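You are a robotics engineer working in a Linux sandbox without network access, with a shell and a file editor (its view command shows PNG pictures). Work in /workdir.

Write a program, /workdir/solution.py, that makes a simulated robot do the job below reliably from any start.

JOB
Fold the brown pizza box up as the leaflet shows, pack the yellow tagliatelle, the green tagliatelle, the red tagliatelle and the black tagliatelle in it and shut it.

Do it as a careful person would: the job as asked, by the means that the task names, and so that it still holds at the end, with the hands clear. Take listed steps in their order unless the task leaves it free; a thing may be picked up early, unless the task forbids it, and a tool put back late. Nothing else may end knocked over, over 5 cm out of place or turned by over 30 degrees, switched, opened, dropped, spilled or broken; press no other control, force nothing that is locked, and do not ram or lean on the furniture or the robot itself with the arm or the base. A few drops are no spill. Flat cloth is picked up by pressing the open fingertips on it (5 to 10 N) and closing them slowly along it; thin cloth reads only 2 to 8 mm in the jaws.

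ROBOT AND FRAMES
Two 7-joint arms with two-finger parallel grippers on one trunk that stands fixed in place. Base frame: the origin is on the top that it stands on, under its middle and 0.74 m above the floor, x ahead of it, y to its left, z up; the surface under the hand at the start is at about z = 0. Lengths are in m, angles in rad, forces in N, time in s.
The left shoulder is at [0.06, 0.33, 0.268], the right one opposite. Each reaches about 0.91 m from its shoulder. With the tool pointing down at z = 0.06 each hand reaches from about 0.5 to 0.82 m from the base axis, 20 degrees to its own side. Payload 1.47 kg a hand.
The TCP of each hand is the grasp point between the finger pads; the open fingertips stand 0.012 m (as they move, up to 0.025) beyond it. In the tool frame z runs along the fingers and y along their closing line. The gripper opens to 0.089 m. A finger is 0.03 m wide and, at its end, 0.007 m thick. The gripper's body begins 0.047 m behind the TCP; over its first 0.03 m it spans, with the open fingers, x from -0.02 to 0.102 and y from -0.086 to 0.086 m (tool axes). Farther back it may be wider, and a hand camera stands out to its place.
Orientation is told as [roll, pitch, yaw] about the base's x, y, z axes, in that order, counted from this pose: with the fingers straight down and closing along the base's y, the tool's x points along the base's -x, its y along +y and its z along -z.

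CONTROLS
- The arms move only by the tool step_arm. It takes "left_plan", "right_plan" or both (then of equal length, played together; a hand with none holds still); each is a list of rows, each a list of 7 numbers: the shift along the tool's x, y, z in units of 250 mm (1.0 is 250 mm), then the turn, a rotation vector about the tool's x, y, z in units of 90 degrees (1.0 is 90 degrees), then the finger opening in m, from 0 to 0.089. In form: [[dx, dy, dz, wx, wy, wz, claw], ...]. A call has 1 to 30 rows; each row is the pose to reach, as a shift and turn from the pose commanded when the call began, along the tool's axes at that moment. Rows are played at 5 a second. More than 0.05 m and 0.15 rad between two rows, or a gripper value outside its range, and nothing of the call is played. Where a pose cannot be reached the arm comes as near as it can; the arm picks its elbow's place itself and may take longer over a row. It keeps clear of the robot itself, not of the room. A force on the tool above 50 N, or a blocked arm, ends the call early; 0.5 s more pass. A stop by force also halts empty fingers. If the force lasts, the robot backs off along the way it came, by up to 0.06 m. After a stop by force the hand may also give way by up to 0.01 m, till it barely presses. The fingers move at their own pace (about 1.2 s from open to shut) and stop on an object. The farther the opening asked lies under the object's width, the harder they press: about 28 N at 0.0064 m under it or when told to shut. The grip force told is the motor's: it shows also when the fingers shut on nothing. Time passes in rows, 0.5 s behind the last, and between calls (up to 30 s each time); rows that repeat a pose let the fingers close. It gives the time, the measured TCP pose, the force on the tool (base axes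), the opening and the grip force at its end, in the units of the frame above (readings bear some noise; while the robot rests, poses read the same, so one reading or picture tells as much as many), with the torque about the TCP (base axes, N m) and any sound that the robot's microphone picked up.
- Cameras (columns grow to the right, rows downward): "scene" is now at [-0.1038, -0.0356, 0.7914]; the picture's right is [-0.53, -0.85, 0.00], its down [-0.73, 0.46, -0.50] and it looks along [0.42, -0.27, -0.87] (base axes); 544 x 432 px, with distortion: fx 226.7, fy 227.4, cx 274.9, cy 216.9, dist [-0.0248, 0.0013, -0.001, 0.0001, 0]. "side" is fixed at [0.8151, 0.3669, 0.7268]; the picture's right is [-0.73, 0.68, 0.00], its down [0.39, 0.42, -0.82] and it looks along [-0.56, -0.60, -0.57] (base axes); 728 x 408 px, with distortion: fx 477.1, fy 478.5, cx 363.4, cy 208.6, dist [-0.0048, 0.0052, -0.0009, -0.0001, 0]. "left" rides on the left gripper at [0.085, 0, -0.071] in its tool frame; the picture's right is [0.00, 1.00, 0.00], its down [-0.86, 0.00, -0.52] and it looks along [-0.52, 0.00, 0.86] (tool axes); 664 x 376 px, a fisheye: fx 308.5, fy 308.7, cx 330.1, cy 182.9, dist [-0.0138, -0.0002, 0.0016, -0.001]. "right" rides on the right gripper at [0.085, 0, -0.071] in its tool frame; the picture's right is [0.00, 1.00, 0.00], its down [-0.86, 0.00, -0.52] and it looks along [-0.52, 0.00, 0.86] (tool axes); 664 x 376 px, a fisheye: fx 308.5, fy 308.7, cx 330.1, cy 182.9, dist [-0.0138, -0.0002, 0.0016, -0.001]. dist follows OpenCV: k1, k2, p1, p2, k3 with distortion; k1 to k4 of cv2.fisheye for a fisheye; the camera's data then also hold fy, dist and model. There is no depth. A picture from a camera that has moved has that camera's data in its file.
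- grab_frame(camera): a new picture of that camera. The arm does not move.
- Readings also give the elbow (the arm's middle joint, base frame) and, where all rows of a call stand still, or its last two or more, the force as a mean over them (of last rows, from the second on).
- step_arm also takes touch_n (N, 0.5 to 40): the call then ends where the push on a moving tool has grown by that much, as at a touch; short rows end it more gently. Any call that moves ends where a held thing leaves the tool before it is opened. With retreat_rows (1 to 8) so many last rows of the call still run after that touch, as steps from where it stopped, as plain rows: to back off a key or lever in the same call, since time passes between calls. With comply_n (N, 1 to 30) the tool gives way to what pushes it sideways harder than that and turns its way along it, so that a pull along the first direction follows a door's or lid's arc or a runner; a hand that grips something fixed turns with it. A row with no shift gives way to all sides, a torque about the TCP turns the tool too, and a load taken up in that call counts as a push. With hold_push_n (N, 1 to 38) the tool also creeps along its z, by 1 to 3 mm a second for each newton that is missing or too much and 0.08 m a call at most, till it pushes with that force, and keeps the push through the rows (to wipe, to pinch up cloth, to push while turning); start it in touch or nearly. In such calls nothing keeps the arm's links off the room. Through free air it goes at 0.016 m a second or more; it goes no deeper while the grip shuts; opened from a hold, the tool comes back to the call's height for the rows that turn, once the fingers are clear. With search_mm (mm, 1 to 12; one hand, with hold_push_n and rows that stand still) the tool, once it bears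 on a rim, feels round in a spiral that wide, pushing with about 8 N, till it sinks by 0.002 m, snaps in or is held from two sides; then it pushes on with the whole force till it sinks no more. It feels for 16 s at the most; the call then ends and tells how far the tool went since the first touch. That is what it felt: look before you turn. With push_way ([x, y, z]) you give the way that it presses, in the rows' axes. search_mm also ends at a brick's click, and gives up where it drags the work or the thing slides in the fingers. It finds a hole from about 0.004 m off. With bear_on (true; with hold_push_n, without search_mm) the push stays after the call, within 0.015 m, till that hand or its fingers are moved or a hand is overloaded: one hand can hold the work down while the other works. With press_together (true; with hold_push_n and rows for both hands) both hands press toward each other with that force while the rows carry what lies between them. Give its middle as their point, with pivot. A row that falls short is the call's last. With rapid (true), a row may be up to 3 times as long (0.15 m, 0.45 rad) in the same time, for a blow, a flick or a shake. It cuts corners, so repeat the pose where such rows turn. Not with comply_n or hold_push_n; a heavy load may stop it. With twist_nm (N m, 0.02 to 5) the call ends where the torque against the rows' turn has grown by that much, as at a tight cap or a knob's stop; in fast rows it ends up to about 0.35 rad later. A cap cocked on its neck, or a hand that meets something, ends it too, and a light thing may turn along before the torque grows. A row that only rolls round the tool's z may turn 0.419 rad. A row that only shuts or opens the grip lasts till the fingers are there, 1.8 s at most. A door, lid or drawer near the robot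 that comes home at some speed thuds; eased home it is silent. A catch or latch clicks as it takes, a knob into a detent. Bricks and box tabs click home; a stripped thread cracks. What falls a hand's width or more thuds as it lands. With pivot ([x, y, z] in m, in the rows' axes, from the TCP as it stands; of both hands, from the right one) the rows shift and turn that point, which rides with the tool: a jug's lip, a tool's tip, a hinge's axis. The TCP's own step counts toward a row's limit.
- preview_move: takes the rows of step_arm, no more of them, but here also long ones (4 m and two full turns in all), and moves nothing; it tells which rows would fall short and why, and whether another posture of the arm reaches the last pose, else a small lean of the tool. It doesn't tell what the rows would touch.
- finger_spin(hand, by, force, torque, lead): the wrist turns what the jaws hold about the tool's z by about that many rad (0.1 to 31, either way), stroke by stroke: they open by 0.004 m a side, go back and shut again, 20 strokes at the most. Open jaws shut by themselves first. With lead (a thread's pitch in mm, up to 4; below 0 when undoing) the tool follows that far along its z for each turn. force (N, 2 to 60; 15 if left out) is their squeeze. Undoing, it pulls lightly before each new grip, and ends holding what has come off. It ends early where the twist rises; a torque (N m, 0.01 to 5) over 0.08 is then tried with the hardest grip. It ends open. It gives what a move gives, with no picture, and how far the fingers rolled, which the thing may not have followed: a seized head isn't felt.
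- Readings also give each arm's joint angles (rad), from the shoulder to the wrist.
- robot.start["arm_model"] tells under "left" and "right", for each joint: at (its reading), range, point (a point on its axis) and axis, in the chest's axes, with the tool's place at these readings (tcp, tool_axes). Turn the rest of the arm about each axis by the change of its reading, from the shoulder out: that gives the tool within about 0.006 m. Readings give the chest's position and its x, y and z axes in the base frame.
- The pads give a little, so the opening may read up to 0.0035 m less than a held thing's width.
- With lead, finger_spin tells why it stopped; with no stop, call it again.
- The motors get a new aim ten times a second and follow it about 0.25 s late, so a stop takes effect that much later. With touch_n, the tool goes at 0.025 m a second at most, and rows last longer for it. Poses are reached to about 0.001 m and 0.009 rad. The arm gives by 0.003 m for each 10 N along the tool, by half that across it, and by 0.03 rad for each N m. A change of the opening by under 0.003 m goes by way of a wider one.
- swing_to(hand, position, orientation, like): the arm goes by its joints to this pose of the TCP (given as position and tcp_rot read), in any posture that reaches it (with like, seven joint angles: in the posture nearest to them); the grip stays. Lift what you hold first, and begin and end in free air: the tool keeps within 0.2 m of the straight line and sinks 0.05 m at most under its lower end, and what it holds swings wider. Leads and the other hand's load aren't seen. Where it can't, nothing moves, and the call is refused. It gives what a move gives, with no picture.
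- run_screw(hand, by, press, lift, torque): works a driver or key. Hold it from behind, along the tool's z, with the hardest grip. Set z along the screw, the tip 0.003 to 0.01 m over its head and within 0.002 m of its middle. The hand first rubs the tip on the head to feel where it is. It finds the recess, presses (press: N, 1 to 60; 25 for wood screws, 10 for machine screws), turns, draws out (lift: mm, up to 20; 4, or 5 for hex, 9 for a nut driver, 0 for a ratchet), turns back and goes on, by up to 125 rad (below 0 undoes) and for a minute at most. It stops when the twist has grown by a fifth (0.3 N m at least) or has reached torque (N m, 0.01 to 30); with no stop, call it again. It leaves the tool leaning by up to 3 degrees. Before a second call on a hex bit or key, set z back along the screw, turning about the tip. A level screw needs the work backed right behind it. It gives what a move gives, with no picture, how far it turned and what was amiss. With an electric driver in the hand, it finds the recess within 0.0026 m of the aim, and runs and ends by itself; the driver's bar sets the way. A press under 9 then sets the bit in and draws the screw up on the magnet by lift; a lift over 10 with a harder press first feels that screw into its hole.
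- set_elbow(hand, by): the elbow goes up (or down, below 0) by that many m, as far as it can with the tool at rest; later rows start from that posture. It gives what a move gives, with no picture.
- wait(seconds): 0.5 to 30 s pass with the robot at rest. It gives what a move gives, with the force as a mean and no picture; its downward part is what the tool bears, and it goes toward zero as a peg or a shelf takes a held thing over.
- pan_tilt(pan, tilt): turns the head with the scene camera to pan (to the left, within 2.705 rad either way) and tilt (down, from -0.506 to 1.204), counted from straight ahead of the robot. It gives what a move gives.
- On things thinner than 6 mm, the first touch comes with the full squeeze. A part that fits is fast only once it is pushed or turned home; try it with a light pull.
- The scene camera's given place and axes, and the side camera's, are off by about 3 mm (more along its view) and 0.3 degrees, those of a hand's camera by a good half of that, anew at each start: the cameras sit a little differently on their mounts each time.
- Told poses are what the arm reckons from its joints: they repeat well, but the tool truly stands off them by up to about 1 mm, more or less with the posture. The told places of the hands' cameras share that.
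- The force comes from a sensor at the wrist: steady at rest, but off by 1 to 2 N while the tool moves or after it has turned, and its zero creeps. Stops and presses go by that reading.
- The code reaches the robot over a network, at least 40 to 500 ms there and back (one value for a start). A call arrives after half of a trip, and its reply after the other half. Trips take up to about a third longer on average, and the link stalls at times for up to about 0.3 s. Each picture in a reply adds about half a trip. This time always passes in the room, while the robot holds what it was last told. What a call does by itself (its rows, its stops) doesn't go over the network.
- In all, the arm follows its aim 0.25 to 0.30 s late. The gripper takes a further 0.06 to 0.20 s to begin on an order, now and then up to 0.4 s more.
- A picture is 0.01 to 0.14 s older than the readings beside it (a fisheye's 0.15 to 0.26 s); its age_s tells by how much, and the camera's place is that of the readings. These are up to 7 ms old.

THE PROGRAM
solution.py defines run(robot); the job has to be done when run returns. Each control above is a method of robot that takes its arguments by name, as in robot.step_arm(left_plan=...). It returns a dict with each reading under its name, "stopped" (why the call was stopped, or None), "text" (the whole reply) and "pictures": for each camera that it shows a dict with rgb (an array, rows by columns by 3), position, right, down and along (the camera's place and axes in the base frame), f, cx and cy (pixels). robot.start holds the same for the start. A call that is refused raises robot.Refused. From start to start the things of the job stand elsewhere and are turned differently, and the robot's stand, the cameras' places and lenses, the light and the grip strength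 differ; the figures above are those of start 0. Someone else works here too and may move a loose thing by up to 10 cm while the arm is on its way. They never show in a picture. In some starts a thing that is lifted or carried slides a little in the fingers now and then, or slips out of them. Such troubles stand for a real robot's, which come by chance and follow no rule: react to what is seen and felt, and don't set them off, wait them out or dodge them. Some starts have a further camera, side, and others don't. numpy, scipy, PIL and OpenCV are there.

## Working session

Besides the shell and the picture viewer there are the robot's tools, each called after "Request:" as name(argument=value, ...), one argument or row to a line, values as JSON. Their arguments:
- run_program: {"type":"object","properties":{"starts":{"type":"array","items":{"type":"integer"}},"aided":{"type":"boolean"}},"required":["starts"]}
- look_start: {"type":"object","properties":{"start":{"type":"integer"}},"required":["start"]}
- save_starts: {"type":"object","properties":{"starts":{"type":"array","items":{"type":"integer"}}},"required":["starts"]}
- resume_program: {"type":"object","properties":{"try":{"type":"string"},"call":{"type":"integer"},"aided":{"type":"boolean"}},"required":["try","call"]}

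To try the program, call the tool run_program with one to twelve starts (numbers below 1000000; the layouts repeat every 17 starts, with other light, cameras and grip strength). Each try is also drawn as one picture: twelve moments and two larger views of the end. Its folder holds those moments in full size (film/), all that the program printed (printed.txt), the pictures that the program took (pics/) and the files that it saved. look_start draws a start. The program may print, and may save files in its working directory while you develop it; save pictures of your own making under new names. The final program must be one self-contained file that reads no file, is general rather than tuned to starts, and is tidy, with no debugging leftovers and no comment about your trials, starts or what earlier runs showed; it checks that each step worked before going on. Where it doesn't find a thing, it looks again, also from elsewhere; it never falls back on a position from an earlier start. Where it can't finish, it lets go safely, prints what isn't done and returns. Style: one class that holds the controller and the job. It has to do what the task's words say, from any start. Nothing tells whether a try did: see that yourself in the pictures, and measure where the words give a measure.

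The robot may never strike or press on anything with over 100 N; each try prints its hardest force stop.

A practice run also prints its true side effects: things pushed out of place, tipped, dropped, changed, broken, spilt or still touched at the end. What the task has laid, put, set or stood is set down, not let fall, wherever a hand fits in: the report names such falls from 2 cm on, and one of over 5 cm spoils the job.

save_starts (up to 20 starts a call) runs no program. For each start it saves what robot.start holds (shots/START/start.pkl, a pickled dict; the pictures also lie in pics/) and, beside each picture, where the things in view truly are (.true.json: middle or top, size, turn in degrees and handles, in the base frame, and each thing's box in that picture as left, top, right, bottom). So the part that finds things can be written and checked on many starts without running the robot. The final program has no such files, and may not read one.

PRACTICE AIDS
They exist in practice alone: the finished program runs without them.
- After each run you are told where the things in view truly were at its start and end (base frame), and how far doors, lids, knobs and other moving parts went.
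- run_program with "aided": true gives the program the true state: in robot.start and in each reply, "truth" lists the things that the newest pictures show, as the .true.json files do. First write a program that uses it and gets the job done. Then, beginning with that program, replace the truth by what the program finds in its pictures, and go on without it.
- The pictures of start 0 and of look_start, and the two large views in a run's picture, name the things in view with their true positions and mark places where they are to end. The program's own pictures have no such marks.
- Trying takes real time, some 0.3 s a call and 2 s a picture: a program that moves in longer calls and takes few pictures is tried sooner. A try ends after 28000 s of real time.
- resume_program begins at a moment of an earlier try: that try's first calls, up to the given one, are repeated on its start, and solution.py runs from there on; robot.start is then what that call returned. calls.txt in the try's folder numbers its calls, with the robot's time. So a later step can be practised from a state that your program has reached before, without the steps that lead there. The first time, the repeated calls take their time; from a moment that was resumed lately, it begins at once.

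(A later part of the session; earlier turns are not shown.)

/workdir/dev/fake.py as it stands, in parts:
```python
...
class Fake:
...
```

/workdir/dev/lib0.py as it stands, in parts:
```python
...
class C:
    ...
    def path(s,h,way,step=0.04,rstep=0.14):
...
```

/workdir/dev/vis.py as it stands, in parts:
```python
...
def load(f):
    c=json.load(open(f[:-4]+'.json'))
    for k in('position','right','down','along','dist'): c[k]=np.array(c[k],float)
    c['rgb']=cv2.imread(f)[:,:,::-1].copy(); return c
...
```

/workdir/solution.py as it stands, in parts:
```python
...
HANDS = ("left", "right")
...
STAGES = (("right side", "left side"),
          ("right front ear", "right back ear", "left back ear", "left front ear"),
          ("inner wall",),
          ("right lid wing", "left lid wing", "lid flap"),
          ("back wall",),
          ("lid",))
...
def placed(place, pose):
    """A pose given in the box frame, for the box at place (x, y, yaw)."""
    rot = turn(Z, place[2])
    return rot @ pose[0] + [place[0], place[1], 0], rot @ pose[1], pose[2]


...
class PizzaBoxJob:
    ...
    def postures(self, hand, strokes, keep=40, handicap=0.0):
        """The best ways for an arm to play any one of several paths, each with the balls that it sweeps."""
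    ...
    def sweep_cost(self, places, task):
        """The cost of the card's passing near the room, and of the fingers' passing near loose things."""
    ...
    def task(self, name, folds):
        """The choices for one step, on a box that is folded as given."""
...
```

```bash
        else:
            raise Hitch("the arms found no way to the box")
        self.log("STEP", name, round(plan.cost, 2), plan.hand, plan.stroke, task.holds[plan.hold][1][0])
        if self.stayed(name):
            self.press(OTHER[plan.hand], task.holds[plan.hold], task.push)
            kind = {"inner wall": self.roll_front, "back wall": self.raise_lid, "lid": self.shut_lid}
            kind.get(name, self.fold_ear if "ear" in name else self.fold_flap)(name, plan.hand, plan.stroke, task)
            self.folds.update(RESTS[name])

    def play(self, hand, poses, **options):
        """Plays poses that are given in the box frame."""
        self.move(hand, [placed(self.place, pose) for pose in poses], **options)

    # ---- sides, wings and the lid's flap ----

    def edge_stroke(self, crease, out, face, path):
        """A hand's poses for a path (outward from a crease, up) of the lower edge of one of its faces."""
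        kind, sign, tilt = face
        if kind == "pad":
            rot, gap, offset = turn(np.cross(out, Z), -0.04) @ upright(sign * out), WIDE, [0, sign * WIDE / 2, 0]
        else:
            rot, gap = turn(np.cross(out, Z), 0.015) @ upright(sign * np.cross(Z, out)), 0.0
            offset = [sign * 0.015, 0, 0]
        rot, corner = turn(out, tilt) @ rot, (0.015 if kind == "pad" else 0.007) * abs(np.sin(tilt))
        return [tip_pose(crease + u * out + (z + corner) * Z - rot @ offset, rot, gap) for u, z in path]

    def push_path(self, name):
        """A flap's length, and the path of a finger's edge that pushes it over once it is a little raised."""
        _, crease, out, outline = PANELS[name]
        length = ((outline - crease) @ out).max()
        path = [(length * np.cos(t) + CARD / 2 * np.sin(t), max(0.003, length * np.sin(t) - 0.017 + 0.004 * t))
                for t in np.radians(np.linspace(25, 80, 5))]
        grip = length - 0.012
        for t in np.radians(np.linspace(92, BENDS[name.split()[-1]][0], 5)):
            path.append((grip * np.cos(t) + CARD / 2 * np.sin(t), CARD / 2 + grip * np.sin(t) - CARD / 2 * np.cos(t)))
        return length, path

    def flap_options(self, name):
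        """Where along a flap, and with which face, a hand may push it."""
        _, crease, out, _ = PANELS[name]
        offsets = (-0.03, 0, 0.03) if "wing" in name else (-0.05, -0.025, 0, 0.025, 0.05)
        return [(crease * [1, 1, 0] + offset * np.cross(Z, out), out, face) for offset in offsets
                for face in itertools.product(("pad", "rim"), (1, -1), FLAP_TILTS)]

    def flap_task(self, name, folds):
        _, crease, out, _ = PANELS[name]
        (length, path), options, along = self.push_path(name), self.flap_options(name), np.cross(Z, out)
        sketch = [(length + 0.008, 0.09), (length + 0.008, 0), path[2], path[5], path[7], path[-1], (path[-1][0], 0.09)]
        if name == "lid flap":
            depths = (0.16,)
        else:
            side, part = name.split(" ", 1)
            depths = (0.14, 0.2) if folds[f"{OTHER[side]} {part}"] < 10 else (0.11, 0.14)
        holds = self.hold_strokes([(crease - depth * out + offset * along)[:2] for depth in depths
                                   for offset in (-0.06, -0.03, 0, 0.03, 0.06)], crease, folds, sides=(0, -0.3, 0.3))
        tips = np.array([p + rot[:, 2] * fingertip(0) for _, (p, rot, _) in holds])
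        slant = np.array([abs(rot[:, 2] @ along) for _, (_, rot, _) in holds])
        handicap = [(((tips - point) @ along) / 0.05) ** 2 + slant + 2.5 * abs(face[2]) for point, _, face in options]
        return [self.edge_stroke(*option, sketch) for option in options], holds, 7 * out - HOLD_FORCE * Z, np.array(handicap)

    def pry(self, hand, option, length, preload=17):
        """Pushes hard against a flat flap's edge and carries it up by friction; tells how far off the edge was."""
        def follow_edge(points, **options):
            self.play(hand, self.edge_stroke(*option, points), **options)

        way = turn(Z, self.place[2]) @ option[1]
        follow_edge([(length + 0.008, 0.01)])
        follow_edge([(length + 0.008, -0.0012)], step=0.006)
        floor = (self.pose(hand)[0] - self.edge_stroke(*option, [(length, 0)])[0][0])[2]
        low, reach = floor - 0.0008, length - 0.004
        self.trace("floor", round(floor, 4), self.force(hand))
        follow_edge([(length + 0.001, low), (reach, low)], step=0.006)
        for _ in range(4):
            short = preload - self.force(hand) @ way
            if short < 5:
                break
            reach -= min(0.005, short / 2800)
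            follow_edge([(reach, low)])
        give = (self.pose(hand)[0] - self.aim[hand][0]) @ way
        shift = reach + give - length
        radius = length - give - max(0, preload - self.force(hand) @ way) / 2800
        self.log("pry floor %.1f shift %.1f give %.1f force %.0f" % (floor * 1000, shift * 1000, give * 1000, self.force(hand) @ way))
        follow_edge([(shift + radius * np.cos(t), floor + CARD / 2 * (1 - np.cos(t)) + radius * np.sin(t))
                     for t in np.radians([3, 8, 15, 24, 34, 45, 55])])
        return shift

    def fold_flap(self, name, hand, which, _):
        (length, path), (crease, out, face) = self.push_path(name), self.flap_options(name)[which]
        approach = [(length + 0.008, 0.012), (length + 0.004, 0.004)]
        if self.folds[name] < 18:
            crease = crease + out * self.pry(hand, (crease, out, face), length)
            approach = [(length + 0.006) * np.array([np.cos(t), np.sin(t)]) for t in np.radians([55, 40, 25])] + approach
        self.play(hand, self.edge_stroke(crease, out, face, approach))
        self.play(hand, self.edge_stroke(crease, out, face, path))
        self.wait(DWELL)
        self.peek("bent", hand)
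        self.play(hand, self.edge_stroke(crease, out, face, [(path[-1][0] + 0.012, 0.06), (path[-1][0] + 0.02, 0.09)]))
        self.let_go(OTHER[hand])

    # ---- ears ----

    def ear_stroke(self, name, folds, yaw):
        """A shut hand's sweep that turns an ear inward about its upright crease."""
        side, crease, out, _ = PANELS[name]
        rot, shift = panel_frames(HOME, folds)[side]
        up, inward = rot @ PANELS[side][2], rot @ Z
        foot = rot @ (PANELS[side][1] + crease * Y) + shift + 0.016 * up
        tool = turn(up, yaw) @ np.column_stack([np.cross(out, -up), out, -up])
        poses = []
        for t, clear in [(np.radians(-20), 0.008)] + [(t, 0) for t in np.radians(np.linspace(0, BENDS["ear"][0], 9))]:
            along, normal = out * np.cos(t) + inward * np.sin(t), inward * np.cos(t) - out * np.sin(t)
            corner = tool[:, :2] @ (np.tanh(6 * normal @ tool[:, :2]) * [0.015, 0.011])
            poses.append(tip_pose(foot + 0.038 * along - (CARD / 2 + clear) * normal - corner, tool, 0.0))
        last = poses[-1][0] - 0.012 * normal
        return [(poses[0][0] + 0.07 * up, tool, 0.0), *poses, (last + 0.012 * up, tool, 0.0), (last + 0.07 * up, tool, 0.0)]

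    def nudge_stroke(self, name, tool):
        """A shut hand's push that sets the side wall upright next to one of its ears."""
        side, crease, _, _ = PANELS[name]
        out = PANELS[side][2]
        rot = upright(unit(tool[:, 1] * [1, 1, 0]))
        corner = np.abs(out @ rot[:, :2]) @ [0.015, 0.007]
        wall = PANELS[side][1] * X + 0.6 * crease * Y + (corner + CARD / 2) * out
        return [tip_pose(wall + u * out + z * Z, rot, 0.0)
                for u, z in [(0.024, 0.08), (0.024, 0.038), (-0.001, 0.038), (0.012, 0.042), (0.012, 0.09)]]

    def ear_task(self, name, folds):
        side, crease, _, _ = PANELS[name]
        strokes = [self.ear_stroke(name, folds, yaw) for yaw in np.arange(8) * np.pi / 4]
        if any(folds[ear] > 45 for ear, panel in PANELS.items() if panel[0] == side and ear != name):
            strokes = [stroke + self.nudge_stroke(name, stroke[0][1]) for stroke in strokes]
        points = [(x, y) for x in (-0.055, 0, 0.055) for y in (-0.06, 0, 0.06) if np.hypot(x - crease[0], y - crease[1]) > 0.15]
        return strokes, self.hold_strokes(points, crease, folds, leans=(0, 0.35)), -15 * Z

    def fold_ear(self, name, hand, which, _):
        stroke = self.ear_task(name, self.folds)[0][which]
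        self.play(hand, stroke[1:11], step=0.025)
        self.peek("bent", hand)
        self.play(hand, stroke[11:], step=0.025)
        self.let_go(OTHER[hand])

    # ---- the front wall ----

    def roll_stroke(self, sign, path):
        """A hand's poses for a path of its inner fingertip: outward from the front crease, up, lean, opening (mm)."""
        poses = []
        for u, z, lean, gap in path:
            rot = turn(X, np.radians(lean)) @ upright(sign * Y)
            poses.append(tip_pose([0, -0.0965 - u / 1000, z / 1000], rot, gap / 1000, sign))
        return poses

    def straddle(self, front, top, inner, low=43):
        """Where the fingertips stand that hold the front's three creases at these angles (see roll_stroke)."""
        ways = [np.array([np.cos(t), np.sin(t)]) for t in np.radians(np.cumsum([front, top, inner]))]
        normals = [np.array([way[1], -way[0]]) for way in ways]
        outer = [0, 1.5] + low * ways[0] + 1.5 * normals[0]
        tip = [0, 1.5] + 53.6 * ways[0] + 6.6 * ways[1] + 35 * ways[2] + 1.5 * normals[2]
        lean = np.clip(np.arctan2(tip[1] - outer[1], outer[0] - tip[0]), 0, np.radians(52))
        gap = (outer - tip) @ normals[0] / (normals[0] @ [np.cos(lean), -np.sin(lean)])
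        return (*tip, np.degrees(lean), gap)

    def roll_paths(self, sign):
        """The poses that curl the inner wall over, raise the front wall, tuck the inner wall in and lean over it."""
        curl = [(122, 25, 0, 0), (118, 4, 0, 0), (106, 16, 5, 0), (95, 42, 12, 0), (77, 63, 22, 0), (46, 79, 38, 25),
                (21, 80, 50, 62), (7, 68, 50, 62)]
        rise = [(8, 68, 50, 55)] + [self.straddle(*state) for state in [
            (50, 12, 88), (62, 11, 77), (70, 10, 70), (80, 10, 60), (90, 10, 60, 38)]]
        tuck = [self.straddle(*state) for state in [
            (90, 12, 75, 33), (90, 15, 90, 30), (90, 35, 90, 24), (90, 55, 90, 20), (90, 75, 90, 20)]]
        rot = upright(sign * Y)
        lean = [tip_pose([0, -0.0932, z] + rot[:, 0] * x, rot @ turn(Y, np.radians(tilt)), 0.012)
                for x, z, tilt in [(0, 0.024, 0), (0.01, 0.028, 20), (0.03, 0.03, 45), (0.03, 0.022, 45)]]
        return [self.roll_stroke(sign, path) for path in (curl, rise, tuck + [(-8, 22, 0, 9), (-3.3, 22, 0, 0)])] + [lean]

    def roll_task(self, name, folds):
        strokes = []
        for sign in (1, -1):
            curl, _, tuck, lean = self.roll_paths(sign)
            start = self.edge_stroke(FRONT_EDGE, -Y, ("pad", -sign, 0), [(FRONT_FLAP + 0.008, z) for z in (0.09, 0)])
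            strokes.append([*start, curl[4], curl[6], tuck[1], lean[0], lean[-1], raised(lean[-1], 0.08)])
        holds = self.hold_strokes([(x, 0.072) for x in (-0.02, 0, 0.02)], FRONT_EDGE, folds, sides=(0, -0.3, 0.3))
        return strokes, holds, -7 * Y - HOLD_FORCE * Z, [[abs(touch[1][0, 2]) for _, touch in holds]] * 2

    def roll_front(self, name, hand, which, _):
        sign = (1, -1)[which]
        option, (curl, rise, tuck, lean) = (FRONT_EDGE, -Y, ("pad", -sign, 0)), self.roll_paths(sign)
        self.pry(hand, option, FRONT_FLAP)
        around = [(FRONT_FLAP + 0.008) * np.array([np.cos(t), np.sin(t)]) for t in np.radians([55, 40])]
        self.play(hand, self.edge_stroke(*option, around + [(FRONT_FLAP + 0.02, 0.04)]))
        self.play(hand, self.roll_stroke(sign, [(70, 65, 0, 89), (100, 65, 0, 0), (122, 65, 0, 0)]))
        for path in (curl, rise, tuck + tuck[-1:] * 2):
            self.play(hand, path, step=0.015, turn_step=0.1)
            self.peek("roll", hand)
        self.ease(OTHER[hand])
        self.play(hand, lean, step=0.008, turn_step=0.1)
        self.heard = ""
        self.grip(hand, 0.0)
        self.grip(hand, 0.007)
        self.log("pinch", self.now[hand + "_opening"], self.force(hand))
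        for _ in range(10):
            if "click" in self.heard or self.force(hand)[2] > 40:
                break
            self.shift(hand, -0.003 * Z)
        self.peek("click" if "click" in self.heard else "NO CLICK", hand)
        self.shift(hand, 0.01 * Z, step=0.005)
        self.grip(hand, 0.03)
        self.shift(hand, 0.085 * Z)
        self.let_go(OTHER[hand])
        if "click" not in self.heard:
            raise Hitch("the front wall's tabs did not click home")

    # ---- the lid ----

    def lid_turned(self, pose, angle, share):
        """A pose that pinches a part of the lid, once lid and back wall have risen by the angle."""
        p, rot, gap = pose
        crease, pinch = PANELS["back wall"][1], p + rot[:, 2] * 0.012
        rot = turn(X, angle * share) @ rot
        return crease + turn(X, angle) @ (pinch - crease) - rot[:, 2] * 0.012, rot, gap

    def lift_task(self, name, folds):
        frames, strokes = panel_frames(HOME, {**folds, "back wall": 0}), []
        grips = [(side + " lid wing", offset, share) for side in HANDS for offset in (-0.02, 0.02) for share in (0.4, 0.6)]
        for part, offset, share in [("lid flap", 0.0, 1.0)] + grips:
            (rot, shift), (_, crease, out, _) = frames[part], PANELS[part]
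            up, inward = rot @ out, rot @ Z
            for sign in (1, -1):
                tool = np.column_stack([np.cross(sign * inward, -up), sign * inward, -up])
                shut = tip_pose(rot @ (crease + 0.018 * out + offset * Y) + shift, tool, 0.0)
                arc = [self.lid_turned(shut, t, share) for t in np.radians(np.linspace(folds["back wall"], 89, 13))]
                (p0, r0, _), (p1, r1, _) = arc[0], arc[-1]
                strokes.append([(p0 - 0.07 * r0[:, 2], r0, 0.04), (p0, r0, 0.04), *arc, (p1 - 0.05 * r1[:, 2], r1, 0.04)])
        points = [(x, -0.0935) for x in (-0.06, 0, 0.06)]
        return strokes, self.hold_strokes(points, 0.05 * Y, folds, WALL_HEIGHT, (0.0, 0.3, 0.6), (0, -0.35, 0.35)), -15 * Z

    def raise_lid(self, name, hand, which, _):
        stroke = self.lift_task(name, self.folds)[0][which]
        self.play(hand, stroke[1:2])
        self.grip(hand, 0.0)
        if self.now[hand + "_opening"] < 0.0008:
            raise Hitch("the fingers missed the lid")
        self.play(hand, stroke[3:-1], step=0.025)
        self.wait(DWELL)
        self.peek("lifted", "scene")
        self.grip(hand, 0.04)
        self.play(hand, stroke[-1:])
        self.let_go(OTHER[hand])

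    def lid_point(self, rise, along):
        """The point on the lid's outside, so far from its hinge, when it stands by rise (degrees) over the box."""
        return PANELS["back wall"][1] + 0.0532 * Z + turn(X, np.radians(180 - rise)) @ [0, along, -CARD / 2]

    def sweep_stroke(self, yaw, side):
        """A shut hand's sweep that takes the leaning lid from behind and brings it over the box."""
        def touching(point, normal, lean):
            rot = turn(X, -lean) @ turn(Y, side) @ upright(turn(Z, yaw) @ X)
            return tip_pose(point + rot[:, :2] @ (np.tanh(6 * normal @ rot[:, :2]) * [0.015, 0.007]), rot, 0.0)

        stroke = []
        for t in np.radians([20, 20, 32, 45, 60, 75, 88]):
            corner, slant = PANELS["back wall"][1] + turn(X, t) @ [0, 0.2365, -CARD / 2], max(0.6 * (0.9 - t), 0)
            stroke.append(touching(corner + turn(X, -slant) @ [0, 0.012 * (not stroke), -0.022], Y, slant))
        for rise, along in zip(np.linspace(78, 35, 5), np.linspace(0.155, 0.08, 5)):
            stroke.append(touching(self.lid_point(rise, along), turn(X, np.radians(90 - rise)) @ Y, 0.25 * (78 - rise) / 43))
        return [raised(stroke[0], 0.13), *stroke]

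    def tuck_stroke(self, sign, tilt):
        """An open hand's poses, one fingertip on the lid, while the other one tucks the flap in."""
        stroke = []
        for rise, along, lean, gap in [(35, 0.166, 9, WIDE), (26, 0.166, 12, WIDE), (17, 0.167, 14, WIDE),
                                       (17, 0.167, 14, 0.052), (17, 0.15, 14, 0.052), (17, 0.13, 14, 0.052),
                                       (13, 0.131, 17, 0.052), (10.5, 0.134, 19, 0.052), (10, 0.145, 10, 0.07),
                                       (8, 0.16, 5, WIDE), (-1.5, 0.16, 5, WIDE)]:
            rot = turn(X, np.radians(lean)) @ upright(sign * Y) @ turn(Y, tilt)
            stroke.append(tip_pose(self.lid_point(rise, along) + 0.015 * np.sign(tilt) * rot[:, 0], rot, gap, sign))
        return [raised(stroke[0], 0.04), *stroke]

    def stop_stroke(self, sign, lean):
        """An open hand's poses that stand its fingers behind the back wall."""
        rot = turn(X, -lean) @ upright(sign * X)
        stop = tip_pose([0, 0.0985 + 0.015 * np.cos(lean), 0.032], rot, 0.07)
        back = (stop[0] + 0.025 * Y, rot, 0.07)
        return [raised(back, 0.07), back, stop]

    def shut_task(self, name, folds):
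        strokes = [self.sweep_stroke(yaw, side) for yaw in np.arange(8) * np.pi / 4 for side in (-0.5, -0.25, 0, 0.25, 0.5)]
        holds = self.hold_strokes([(0, -0.0935)], 0.05 * Y, {**folds, "back wall": 90, "lid": 55}, WALL_HEIGHT,
                                  (0.15, 0.35, 0.55), (-0.35, 0, 0.35))
        stops = [self.stop_stroke(sign, lean) for sign in (1, -1) for lean in (0.2, 0.45, 0.7)]
        tucks = [self.tuck_stroke(sign, tilt) for sign in (1, -1) for tilt in np.linspace(-0.5, 0.5, 5)]
        return strokes, holds, -12 * Z, 0.0, (stops, tucks)

    def take_turn(self, hand, strokes, shared):
        """Brings a hand to the start of one of the strokes while the other one stays for its first few poses."""
        other = OTHER[hand]
        ways = self.postures(hand, [[placed(self.place, pose) for pose in stroke] for stroke in strokes], 30)
        if ways:
            still = self.balls(other, self.joints(other), self.aim[other][2])
            gaps = self.pair_gaps(hand, [way.balls[:shared * len(still)] for way in ways], [still])[:, 0]
            costs = np.where(gaps > 0, [way.cost for way in ways] + crowding(gaps), np.inf)
            for k in np.argsort(costs)[:5]:
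                stroke = strokes[ways[k].stroke]
                if costs[k] < np.inf and self.arrange({hand: ways[k].posture, other: self.joints(other)}, {hand: stroke[0][2]}):
                    self.log("turn", hand, round(costs[k], 2), ways[k].stroke, round(gaps[k], 3))
                    return stroke
        raise Hitch(f"the {hand} hand found no way past the other one")

    def shut_lid(self, name, rear, which, task):
        front, (stops, tucks) = OTHER[rear], task.sequels
        self.play(rear, task.strokes[which][1:], step=0.02)
        self.folds.update({"back wall": 90, "lid": 55})
        self.peek("swept", rear)
        self.ease(front)
        self.shift(front, 0.006 * Z)
        self.shift(front, -0.05 * self.aim[front][1][:, 2])
        tuck = self.take_turn(front, tucks, 2)
        self.play(front, tuck[1:3], step=0.02)
        self.shift(rear, turn(Z, self.place[2]) @ [0, 0.08, 0.02])
        self.play(front, tuck[3:4], step=0.02)
        self.folds["lid"] = 73
        stop = self.take_turn(rear, stops, 3)
        self.play(rear, stop[1:], step=0.02)
        self.peek("stop", rear)
        self.play(front, tuck[4:7], step=0.008)
        self.peek("tucked", front)
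        self.play(front, tuck[7:], step=0.008)
        self.peek("home", front)
        self.shift(front, 0.08 * Z)
        self.play(rear, stop[1::-1])

    # ---- the nests ----

    def nest_grasps(self, foot, tilt, gap):
        """Ways down to a nest that stands at the foot point, for a hand that leans by tilt."""
        strokes = []
        for yaw in np.arange(12) * np.pi / 6:
            rot = upright(turn(Z, yaw) @ X) @ turn(Y, tilt)
            p = tip_pose(foot + (0.005 + 0.015 * abs(np.sin(tilt))) * Z + rot[:, 2] * [1, 1, 0] * 0.004, rot, 0.055)[0]
            strokes.append([(p + 0.1 * Z, rot, gap), (p, rot, gap)])
        return strokes

    def put_choices(self, colour, tilt):
        """The strokes that set a nest down on its spot in the box, and the handicap of each."""
        spot = placed(self.place, (np.array([*NEST_SPOTS[colour], CARD]), TOOL_DOWN, 0))[0]
        strokes = self.nest_grasps(spot, tilt, NEST_GRIP)
        balls = np.array([hand_balls(*down[:2], 0.066) for _, down in strokes])
        room = np.minimum(box_gap(self.place, self.folds, balls[:, 2:], HAND_RADII[2:]), self.nest_gap(colour, balls) + 0.012)
        return strokes, 80 * np.maximum(0.008 - room, 0)

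    def nest_gap(self, colour, balls):
        """The gap from each hand's balls to the other nests."""
        others = np.array([foot + 0.014 * Z for other, foot in self.nests.items() if other != colour])
        return (np.linalg.norm(balls[:, :, None] - others, axis=-1) - HAND_RADII[:, None]).min((1, 2)) - 0.028

    def pick(self, colour):
        """Takes a nest up; gives the hand that holds it and that hand's tilt."""
        plans = []
        for hand, tilt in itertools.product(HANDS, (0, -0.3, 0.3, -0.55, 0.55)):
            strokes = self.nest_grasps(self.nests[colour], tilt, 0.078)
            room = self.nest_gap(colour, np.array([hand_balls(*down) for _, down in strokes]))
            picks = self.solo_plans(strokes, (hand,), 80 * np.maximum(0.008 - room, 0))[:2]
            puts, handicap = self.put_choices(colour, tilt)
            for put in self.postures(hand, puts, 1, handicap) if picks else ():
                plans += [(plan.cost + put.cost + 0.5 * abs(tilt), tilt, plan) for plan in picks]
        for cost, tilt, plan in sorted(plans, key=lambda entry: entry[0])[:5]:
            if self.arrange(plan.goals, {plan.hand: 0.078}):
                break
        else:
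            raise Hitch("no hand gets at it")
        self.log("pick", colour, round(cost, 2), plan.hand, tilt)
        hand, planned = plan.hand, self.nests[colour]
        self.look_at_nest(colour, hand)
        if np.linalg.norm(self.nests[colour] - planned) > 0.025:
            raise Hitch("it is not where it was")
        over, down = self.nest_grasps(self.nests[colour], tilt, 0.078)[plan.stroke]
        self.move(hand, [over, raised(down, 0.04)], step=0.03)
        self.move(hand, [down], step=0.01, touch_n=8)
        self.grip(hand, NEST_GRIP)
        self.trace("grasp", self.now[hand + "_opening"], self.now[hand + "_grasp_force"], self.force(hand))
        self.shift(hand, 0.1 * Z, step=0.025)
        return hand, tilt

    def holds_nest(self, hand):
        return self.now[hand + "_grasp_force"] > 2 and self.now[hand + "_opening"] > NEST_GRIP + 0.001

    def put(self, colour, hand, tilt):
        for _ in range(3):
            strokes, handicap = self.put_choices(colour, tilt)
            plan = next((plan for plan in self.solo_plans(strokes, (hand,), handicap)[:4]
                         if self.holds_nest(hand) and self.arrange(plan.goals, {})), None)
            if not self.holds_nest(hand):
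                raise Hitch("it slipped out of the fingers")
            if plan is not None and self.stayed("put"):
                break
        else:
            raise Hitch("the arm found no way to the box")
        over, down = self.put_choices(colour, tilt)[0][plan.stroke]
        self.move(hand, [over, raised(down, 0.03)], step=0.03)
        self.try_move(hand, [raised(down, -0.002)], step=0.01, touch_n=4)
        self.log("put", round(plan.cost, 2), "over %.1f" % (1000 * (self.pose(hand)[0] - down[0])[2]), self.force(hand), self.now[hand + "_opening"])
        self.grip(hand, 0.064)
        self.shift(hand, 0.1 * Z)
        self.nests[colour] = placed(self.place, (np.array([*NEST_SPOTS[colour], CARD]), TOOL_DOWN, 0))[0]
EOF
cat > src/g_run.py <<'EOF'

    # ---- the job ----

    def is_folded(self, name):
        return all(self.folds[key] > angle - SLACK[key.split()[-1]] for key, angle in RESTS[name].items())

    def fold(self, names, later):
        """Does the steps of one stage, the handiest first, and does again those that didn't take."""
        for _ in range(len(names) + 5):
            todo = [name for name in names if not self.is_folded(name)]
            if not todo:
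                self.done += names
                return
            try:
                self.do_step(*self.make_room(todo, later))
            except Hitch as hitch:
                self.log("HITCH", hitch)
                self.retreat()
            self.look("after")
        raise Hitch("could not fold the " + " and the ".join(todo))

    def pack(self, colour):
        for _ in range(6):
            try:
                self.put(colour, *self.pick(colour))
            except Hitch as hitch:
                self.log("HITCH", hitch)
                self.retreat()
            self.look("packed")
            if self.is_packed(colour):
                self.done.append(colour)
                return
        raise Hitch(f"could not pack the {colour} tagliatelle")

    def is_packed(self, colour):
        x, y, z = seen_from(self.place, self.nests[colour])
        return max(abs(x), abs(y)) < 0.07 and z < 0.015

    def run(self):
        try:
            self.survey()
            for names, later in zip(STAGES[:-1], STAGES[1:]):
                self.fold(names, later)
            self.make_room(STAGES[-1], ())
            for colour in NEST_SPOTS:
                self.pack(colour)
            self.fold(STAGES[-1], ())
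            print("The box is folded, packed and shut.")
        except Hitch as hitch:
            self.retreat()
            print(f"Not finished: {hitch}.")
EOF
python - <<'EOF'
s=open('/workdir/src/a_head.py').read()
s=s.replace('''NEST_SPOTS =''','''RESTS = {name: {name: BENDS[name.split()[-1]][1]} for stage in STAGES for name in stage if name.split()[-1] in BENDS}
RESTS.update({"inner wall": {"front wall": 90, "wall top": 81, "inner wall": 99}, "back wall": {"back wall": 29},
              "lid": {"back wall": 88, "lid": 94, "lid flap": 86}})
SLACK = {"side": 12, "ear": 15, "wing": 9, "flap": 15, "wall": 10, "top": 10, "lid": 8}
FRONT_EDGE, FRONT_FLAP = np.array([0, -0.1534, 0]), 0.0526
FLAP_TILTS = (0, -0.3, 0.3)
DRAG_SLIP = 1.3
EASY = 2.2
NEST_GRIP = 0.049
NEST_SPOTS =''')
open('/workdir/src/a_head.py','w').write(s)
EOF
cat > dev/aid.py <<'EOF'


import time,pickle,json
np.set_printoptions(linewidth=200,suppress=True,precision=3)
def short(n): return ''.join(w[0] for w in n.split()).upper()
class Dev(PizzaBoxJob):
    """Logging and the truth beside the job."""
    verbose=False; record=True
    def __init__(s,robot):
        if 'arm_model' not in robot.start: robot.start['arm_model']=ARM_MODEL
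        super().__init__(robot)
        s.known={}; s.tfolds=dict(s.folds); s.tplace=None; s.t0=time.time(); s.shots=0; s.fake=hasattr(robot,'set'); s.last={}
        s.digest(robot.start.get('truth',[]))
    def log(s,*a,when=True):
        if when: print('%.0f'%s.now['clock'],*a)
    def trace(s,*a):
        if s.verbose: s.log('  ',*a)
        elif not s.fake: open('trace.txt','a').write(' '.join(map(str,('%.0f'%s.now['clock'],)+a))+'\n')
    def digest(s,truth):
        d={t['name']:t for t in truth}; s.known.update(d)
        for k,t in d.items():
            if 'now' in t: s.tfolds[k[16:]]=t['now']
        if 'brown pizza box' in d:
            b=d['brown pizza box']; o=np.array(b['centre'][:2]); yaw=np.radians(b['yaw']); num=den=0
            fr=panel_frames((0,0,0),s.tfolds)
            for k,t in d.items():
                n=k[16:]
                if 'pivot' in t and n in('lid flap','lid','wall top','back wall','front wall'):
                    R,sh=fr[n]; m=(R@PANELS[n][1]+sh)[:2]; v=np.array(t['pivot'][:2])-o; w=m@m
                    if w>0.005: num+=w*np.clip(wrap(np.arctan2(v[1],v[0])-np.arctan2(m[1],m[0])-yaw),-0.012,0.012); den+=w
            yaw+=num/(den+0.005)
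            if s.tplace is not None: yaw=s.tplace[2]+wrap(yaw-s.tplace[2])
            s.tplace=np.array([*o,yaw])
        return d
    def snap(s,cams):
        pics={}; truth=[]
        for c in cams:
            r=s.robot.grab_frame(camera=c); truth+=r.get('truth',[]); pics.update(r.get('pictures',{}))
        s.digest(truth); return pics,truth
    def changes(s):
        out=' '.join('%s=%.0f'%(short(k),v) for k,v in s.tfolds.items() if abs(v-s.last.get(k,0))>1.6)
        s.last.update({k:v for k,v in s.tfolds.items() if abs(v-s.last.get(k,0))>1.6}); return out
    def peek(s,tag,cam):
        if s.fake or 'truth' not in s.robot.start: return
        s.snap((cam,)); s.log(' ',tag,s.changes(),'F',s.force(cam).round() if cam in HANDS else '')
    def state(s):
        return dict(q={h:s.joints(h).tolist() for h in HANDS},gap={h:s.aim[h][2] for h in HANDS},place=np.array(s.place).tolist(),folds=dict(s.folds),leaflet=np.array(s.leaflet).tolist(),table=np.array(s.table).tolist(),
                    nests={k:list(v) for k,v in s.nests.items()},tplace=np.array(s.tplace).tolist(),tfolds=dict(s.tfolds),clock=s.now['clock'],known=s.known)
class Aided(Dev):
    def survey(s,known=None):
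        if known: s.known={**known,**s.known}
        if not s.fake: s.look('start',False)
        k=s.known; y=k['leaflet']['yaw']
        s.table=np.array([0.168,-0.037,np.radians(45.6),0.345,0.6] if y>-60 else [0.29,0.17 if k['leaflet']['centre'][1]>0.1 else -0.13,0,0.35,0.6])
        s.adopt(True)
    def adopt(s,first=False):
        k=s.known; lf=np.array([*k['leaflet']['centre'][:2],np.radians(k['leaflet']['yaw'])])
        if first or np.abs(lf-s.leaflet).max()>0.005:
            s.log('LEAFLET',lf,when=not first); s.leaflet=lf; s.map_room()
        if first or not s.fake:
            s.place=s.tplace.copy(); s.folds=dict(s.tfolds)
            for c in NEST_SPOTS:
                if c+' tagliatelle' in k:
                    t=k[c+' tagliatelle']; f=np.array([*t['centre'][:2],t['foot_top_z'][0]])
                    if c not in s.nests or t is not s.last.get(c): s.nests[c]=f
                    s.last[c]=t
        d=np.full(MAP.shape[:2],1.0)
        for n,t in k.items():
            if n in('pasta board','crumb tray') or 'tagliatelle' in n and not s.is_packed(n.split()[0]):
                l=np.abs(seen_from([*t['centre'][:2],np.radians(t['yaw'])],MAP)[...,:2])-np.array(t['size'][:2])/2
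                d=np.minimum(d,np.linalg.norm(np.maximum(l,0),axis=-1))
        s.clutter=d
    def look(s,tag,adopt=True):
        if not s.fake:
            before=s.place; pics,truth=s.snap([c for c in('left','right','scene','side') if c in s.cams])
            if s.record: pickle.dump(dict(tag=tag,pics={c:{**p,'rgb':cv2.imencode('.png',p['rgb'])[1]} for c,p in pics.items()},truth=truth,**s.state()),open('look%03d.pkl'%s.shots,'wb'))
            s.shots+=1; ch=s.changes(); d=None if before is None else (s.tplace-before)*[1000,1000,57.3]
            s.log(' look',s.shots-1,tag,ch,'moved %s'%d.round(1) if d is not None and np.abs(d*[1,1,4]).max()>3 else '',when=not tag.startswith('before') or ch or np.abs(d*[1,1,4]).max()>3)
        if adopt: s.adopt()
    def look_at_nest(s,colour,hand): s.look('before nest '+colour)
    cams=('left','right','scene')
EOF
cat > dev/x0.py <<'EOF'
def run(robot):
    j=Aided(robot); j.cams=tuple(robot.start['pictures']); j.run(); print('real',round(time.time()-j.t0),'sim',round(j.now['clock']))
EOF
python - <<'EOF'
s=open('/workdir/dev/fake.py').read()
s=s.replace("s.set(h,q); s.state[h+'_opening']=rows[-1][6];","g=rows[-1][6]; s.set(h,q); s.state[h+'_opening']=0.054 if g==0.049 else max(g,0.001); s.state[h+'_grasp_force']=10*(g==0.049); s.state['text']='click';")
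s=s.replace("s.state[h+'_contact_force']=[0,0,25]","s.state[h+'_contact_force']=[0,0,25]")
s=s.replace("ns['run'](Fake(int(sys.argv[1]),ns))","ns['Dev'].verbose=len(sys.argv)>2; ns['Aided'].press=lambda s,h,hold,push:s.play(h,hold[1:]); ns['run'](Fake(int(sys.argv[1]),ns))")
open('/workdir/dev/fake.py','w').write(s)
EOF
dev/mk.sh dev/x0.py; time OMP_NUM_THREADS=1 python dev/fake.py 2 v 2>&1 | grep -v "pry\|floor\|pinch" | head -120
```

```text
0    here right side 1.9
2 NO ROUTE
2 NO ROUTE
12 STEP right side 2.14 left 54 [-0.115  0.062  0.03 ]
36    here left side inf
36    candidate [  0.27    0.04  351.913] [0.442] 1.1248906202207514 2.3447482200510366
36    candidate [  0.33    0.1   331.911] [0.429] 1.1849490450366635 1.8177193988449232
36    candidate [  0.27   -0.08  351.913] [0.593] 1.1662296565534025 2.436305996968392
36    candidate [  0.31   0.14 311.91] [0.469] 1.232844895903173 2.9859956399919727
36    candidate [  0.29    0.    351.913] [0.463] 1.116140275096067 2.415800934666292
36    candidate [  0.31    0.08  331.911] [0.433] 1.1467033467376457 1.8362534911077417
36    candidate [  0.37    0.22  111.895] [0.459] 1.754005614700804 1.3029940648273377
36    candidate [  0.39    0.18  301.909] [0.471] 1.6932930176694434 2.029520754150938
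41 slide 0.49 left 1 [  0.31    0.08  -28.115] 1
50    here left side 1.75
58 STEP left side 1.75 right 45 [0.025 0.007 0.031]
83    here right back ear 0.54
86 STEP right back ear 0.54 left 2 [-0.062 -0.004  0.031]
94    here right front ear 1.07
100 STEP right front ear 1.07 right 4 [0.    0.06  0.027]
110    here left front ear 1.37
117 STEP left front ear 1.37 right 2 [0.055 0.06  0.027]
125    here left back ear 2.3
125    candidate [ 0.27  -0.2    1.887] [0.466] 0.9517029344797601 1.2951678406058844
125    candidate [ 0.29  -0.06   1.887] [0.909] 0.6822924472770521 0.7686067480440588
125    candidate [0.29  0.08  1.887] [1.096] 0.5251436879904924 1.201076343224819
125    candidate [  0.33    0.18  271.907] [0.602] 1.0769116391326885 1.1488297016724736
125    candidate [  0.41    0.18  301.909] [0.502] 1.3075493423816742 0.6291215765496099
125    candidate [ 0.29  -0.14   1.887] [0.682] 0.8470761310937569 1.0259388966462786
125    candidate [ 0.25  -0.22  11.887] [0.483] 1.0508944725107532 1.2157517175427366
125    candidate [  0.33   0.12 311.91] [1.263] 0.6359858942039139 2.128545631730912
130 slide 0.64 right 1 [ 0.29  -0.06   1.887] 2
137    here left back ear 0.86
142 STEP left back ear 0.86 right 6 [ 0.062 -0.004  0.031]
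152    here inner wall inf
152    candidate [  0.25    0.18  281.907] [0.486] 0.9809454415077454 None
152    candidate [ 0.29  -0.06   1.887] [1.214] 0.2539519504513769 None
152    candidate [0.29  0.02  1.887] [1.277] 0.3708894539857561 None
152    candidate [ 0.29  -0.14   1.887] [1.314] 0.3559543035665858 None
152    candidate [  0.29    0.2   281.907] [0.487] 1.1563263990233905 None
152    candidate [  0.21    0.18  291.908] [0.766] 0.9779959750369801 None
152    candidate [ 0.27  -0.2    1.887] [1.457] 0.4627340199032217 None
152    candidate [ 0.29  -0.06   1.887] [1.214] 0.2539519504513769 None
152    candidate [  0.31    0.08  351.913] [1.499] 0.7074451677178899 None
152    candidate [  0.33   0.14 311.91] [1.356] 1.0480060998404634 None
152    candidate [ 0.23  -0.1   11.887] [1.451] 0.6723406186326258 4.537483901265373
157 slide 0.75 right 1 [ 0.23  -0.1   11.887] 2
163    here inner wall 4.53
163    candidate [  0.25    0.18  281.907] [0.486] 1.0520754415079965 None
163    candidate [  0.29   -0.1   361.913] [1.285] 0.3426376977647413 None
163    candidate [  0.29    0.    361.913] [1.27] 0.49643255858584623 None
163    candidate [  0.27   -0.2   361.913] [1.457] 0.4807340199032509 None
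163    candidate [  0.21    0.18  291.908] [0.766] 1.0491259750371835 None
163    candidate [ 0.25  -0.1   11.887] [1.335] 0.47008604553818395 None
163    candidate [  0.29    0.2   281.907] [0.487] 1.2942423990235599 None
163    candidate [  0.29    0.04  361.913] [1.282] 0.6445425462718284 None
171 STEP inner wall 4.53 right 0 [-0.013  0.079  0.031]
204    here left lid wing 1.63
204 NO ROUTE
204 NO ROUTE
204 NO ROUTE
204 NO ROUTE
204 HITCH the arms found no way to the box
205    here left lid wing 1.63
205 NO ROUTE
220 STEP left lid wing 1.69 right 27 [0.12  0.224 0.03 ]
244    here right lid wing 2.66
244    candidate [  0.23   -0.1   351.913] [0.454 0.407] 0.4958302285585161 1.455790723314315
244    candidate [  0.23   -0.02  341.912] [0.482 0.448] 0.6085339761369496 0.9460059681113204
244    candidate [  0.29   -0.16  361.913] [0.43  0.428] 0.6905112539178351 1.6392186461608875
244    candidate [  0.31    0.06  351.913] [0.529 0.497] 0.7766678633484962 2.891253642716255
244    candidate [  0.23   0.06 321.91] [0.485 0.493] 0.7829813434613538 1.18170524293599
244    candidate [  0.29   -0.06  351.913] [0.483 0.427] 0.6034754926147978 0.7907378157862031
244    candidate [  0.17   -0.1   331.911] [0.486 0.43 ] 0.8891291737119095 0.724854613506586
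244    candidate [  0.23   -0.18  351.913] [0.668 0.453] 0.8003762209575154 1.6104703308349446
249 slide 0.28 right 1 [ 0.29  -0.06  -8.114] 1
255    here lid flap 0.71
260 STEP lid flap 0.71 left 9 [0.06  0.173 0.027]
284    here right lid wing 2.16
289 STEP right lid wing 2.16 left 10 [-0.029  0.192  0.03 ]
313    here back wall 1.38
324 STEP back wall 1.38 right 11 [-0.06  -0.093  0.081]
341    here lid 2.08
350 pick yellow 1.02 right 0
353    grasp 0.054 10 [ 0  0 25]
364 put 0.98 over -2.0 [ 0  0 25] 0.054
371 pick green 0.43 right 0
374    grasp 0.054 10 [ 0  0 25]
382 put 0.25 over -2.0 [ 0  0 25] 0.054
388 pick red 1.77 right -0.55
391    grasp 0.054 10 [ 0  0 25]
398 put 0.73 over -2.0 [ 0  0 25] 0.054
404 pick black 1.13 right -0.3
407    grasp 0.054 10 [ 0  0 25]
414 put 0.39 over -2.0 [ 0  0 25] 0.054
416    here lid 1.9
421 STEP lid 1.9 left 29 [ 0.008 -0.105  0.083]
437 turn right 0.5 5 0.038
444 turn left 0.48 3 0.063
The box is folded, packed and shut.
real 72 sim 453
real	1m12.749s
user	1m6.970s
sys	0m5.674s
```

```bash
cd /workdir; cat > /tmp/base.py <<'EOF'
import sys; sys.path.insert(0,'/workdir/dev')
from fake import Fake
exec(compile(open('/workdir/solution.py').read(),'/workdir/solution.py','exec'),globals())
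def mk(n,upto=0):
    j=Aided(Fake(n,globals())); j.survey()
    for st in STAGES[:upto]:
        for name in st: j.folds.update(RESTS[name])
    return j
EOF
cat > /tmp/a.py <<'EOF'
exec(open('/tmp/base.py').read())
j=mk(2,2); t=j.task('inner wall',j.folds)
for pl in [(0.25,0.18,-78),(0.29,-0.06,2),(0.29,0.02,2),(0.2,0.0,0),(0.2,0.1,-30),(0.25,-0.15,30),(0.2,0.0,90),(0.3,0.15,-90),(0.25,0.0,180)]:
    pl=np.array(pl)*[1,1,np.pi/180]; print(pl,'sweep',j.sweep_cost(pl,t))
    for h in HANDS:
        out=[]
        for k in(0,1):
            s=[placed(pl,p) for p in t.strokes[k]]
            for sub in (s,s[:6],s[5:]):
                w=j.postures(h,[sub],3); out.append('%.1f'%w[0].cost if w else '-')
            out.append('|')
        w=j.postures(h,[[placed(pl,p) for p in s] for s in t.holds],3)
        print('   ',h,*out,'hold','%.1f'%w[0].cost if w else '-')
EOF
OMP_NUM_THREADS=1 python /tmp/a.py; python -c "
import pickle,numpy as np;s=pickle.load(open('/workdir/shots/2/start.pkl','rb'));print(np.array(s['arm_model']['right']['range']).round(2).tolist())"
```

```text
[ 0.25   0.18  -1.361] sweep 0.02090591758795459
    left - - - | - - - | hold 0.3
    right - - - | - - - | hold 0.4
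[ 0.29  -0.06   0.035] sweep 0.0
    left - - 0.3 | - - 1.1 | hold 0.3
    right - 2.3 1.5 | - 2.3 - | hold 0.4
[0.29  0.02  0.035] sweep 0.0
    left - - 0.3 | - - - | hold 0.2
    right - 2.2 1.1 | - 2.3 - | hold 0.4
[0.2 0.  0. ] sweep 0.043237878101566075
    left - - 0.3 | - - 1.5 | hold 0.3
    right - - 1.7 | - - - | hold 0.4
[ 0.2    0.1   -0.524] sweep inf
    left - - 0.8 | - 2.8 - | hold 0.2
    right - - 0.9 | - - - | hold 0.4
[ 0.25  -0.15   0.524] sweep 0.10284878763893962
    left - - 0.4 | - - - | hold 0.2
    right - 2.6 - | - 3.4 - | hold 0.4
[0.2   0.    1.571] sweep 0.0
    left - - - | - - 1.3 | hold 1.5
    right - - 0.9 | - - - | hold 1.4
[ 0.3    0.15  -1.571] sweep 0.0
    left - - 2.2 | - - - | hold 0.2
    right - - - | - 2.6 3.0 | hold 0.4
[0.25  0.    3.142] sweep 0.0
    left - - - | - - 1.0 | hold 0.1
    right - - 0.9 | - - 0.7 | hold 0.5
[[-3.05, 3.05], [-2.02, 2.06], [-3.05, 3.05], [-0.05, 3.16], [-3.05, 3.05], [-1.66, 3.11], [-3.05, 3.05]]
```

```bash
cd /workdir; for r in 012 013 014 015 016 017 018 019 020 021 022 023 024 025 026 027 028 029; do d=$(ls -d runs/${r}_* 2>/dev/null | head -1); n=$(grep -c "FW=" $d/printed.txt); [ "$n" -gt 0 ] && { echo "## $d"; grep "FW=" $d/printed.txt | sed -E 's/\[[^]]*\]//g; s/(LBE|RBE|LS|RS)=[0-9-]+ //g; s/TRUTH//; s/z 0.00. tilt [0-9]+//; s/\([0-9]+s\)//; s/ +/ /g' | cut -c1-70 | head -14; }; done
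```

```text
## runs/024_start2
221 up FW=34 IW=48 LFE=84 RFE=75 WT=14 
223 curl FW=46 IW=86 LFE=85 RFE=75 WT=15 
225 catch FW=50 IW=90 LFE=90 RFE=77 WT=12 
228 rise FW=86 IW=88 LFE=145 RFE=133 WT=10 
230 tuck FW=95 IW=77 LFE=120 RFE=118 WT=6 
237 home FW=89 IW=81 LFE=110 RFE=99 WT=8 
240 left FW=90 IW=78 LFE=107 RFE=98 WT=8 
242 end FW=90 IW=78 LFE=107 RFE=99 WT=8 
## runs/025_start2
225 FW=48 IW=87 LFE=84 RFE=75 WT=12 
228 FW=89 IW=63 LFE=107 RFE=102 WT=6 
230 FW=98 IW=64 LFE=125 RFE=119 WT=9 
232 FW=96 IW=65 LFE=120 RFE=113 WT=8 
234 FW=94 IW=64 LFE=110 RFE=108 WT=6 
236 FW=96 IW=68 LFE=114 RFE=112 WT=6 
243 FW=91 IW=77 LFE=111 RFE=108 WT=6 
246 FW=95 IW=72 LFE=113 RFE=111 WT=8 
249 FW=73 IW=55 LFE=84 RFE=83 WT=5 
## runs/028_start2
274 curl FW=42 IW=85 LFE=84 RFE=-16 WT=18 
277 rise FW=88 IW=62 LFE=89 RFE=-16 WT=9 
278 flat FW=88 IW=80 LFE=89 RFE=-12 WT=13 
280 35 FW=88 IW=106 LFE=89 RFE=-7 WT=13 
282 75 FW=90 IW=125 LFE=90 RFE=-7 WT=34 
286 home FW=91 IW=122 LFE=90 RFE=-7 WT=57 
289 left FW=52 IW=71 LFE=86 RFE=-10 WT=27 
291 end FW=52 IW=71 LFE=86 RFE=-10 WT=27 
## runs/029_start2
258 curl FW=51 IW=82 LFE=85 RFE=83 WT=15 
260 rise FW=90 IW=60 LFE=90 RFE=90 WT=7 
263 35 FW=91 IW=106 LFE=96 RFE=94 WT=13 
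265 75 FW=90 IW=119 LFE=90 RFE=90 WT=31 
268 home FW=90 IW=123 LFE=90 RFE=90 WT=50 
269 down FW=90 IW=122 LFE=90 RFE=90 WT=55 
270 down FW=90 IW=121 LFE=90 RFE=90 WT=59 
271 down FW=90 IW=120 LFE=90 RFE=90 WT=60 
275 left FW=52 IW=71 LFE=86 RFE=84 WT=31 
277 end FW=52 IW=71 LFE=86 RFE=84 WT=31 
```

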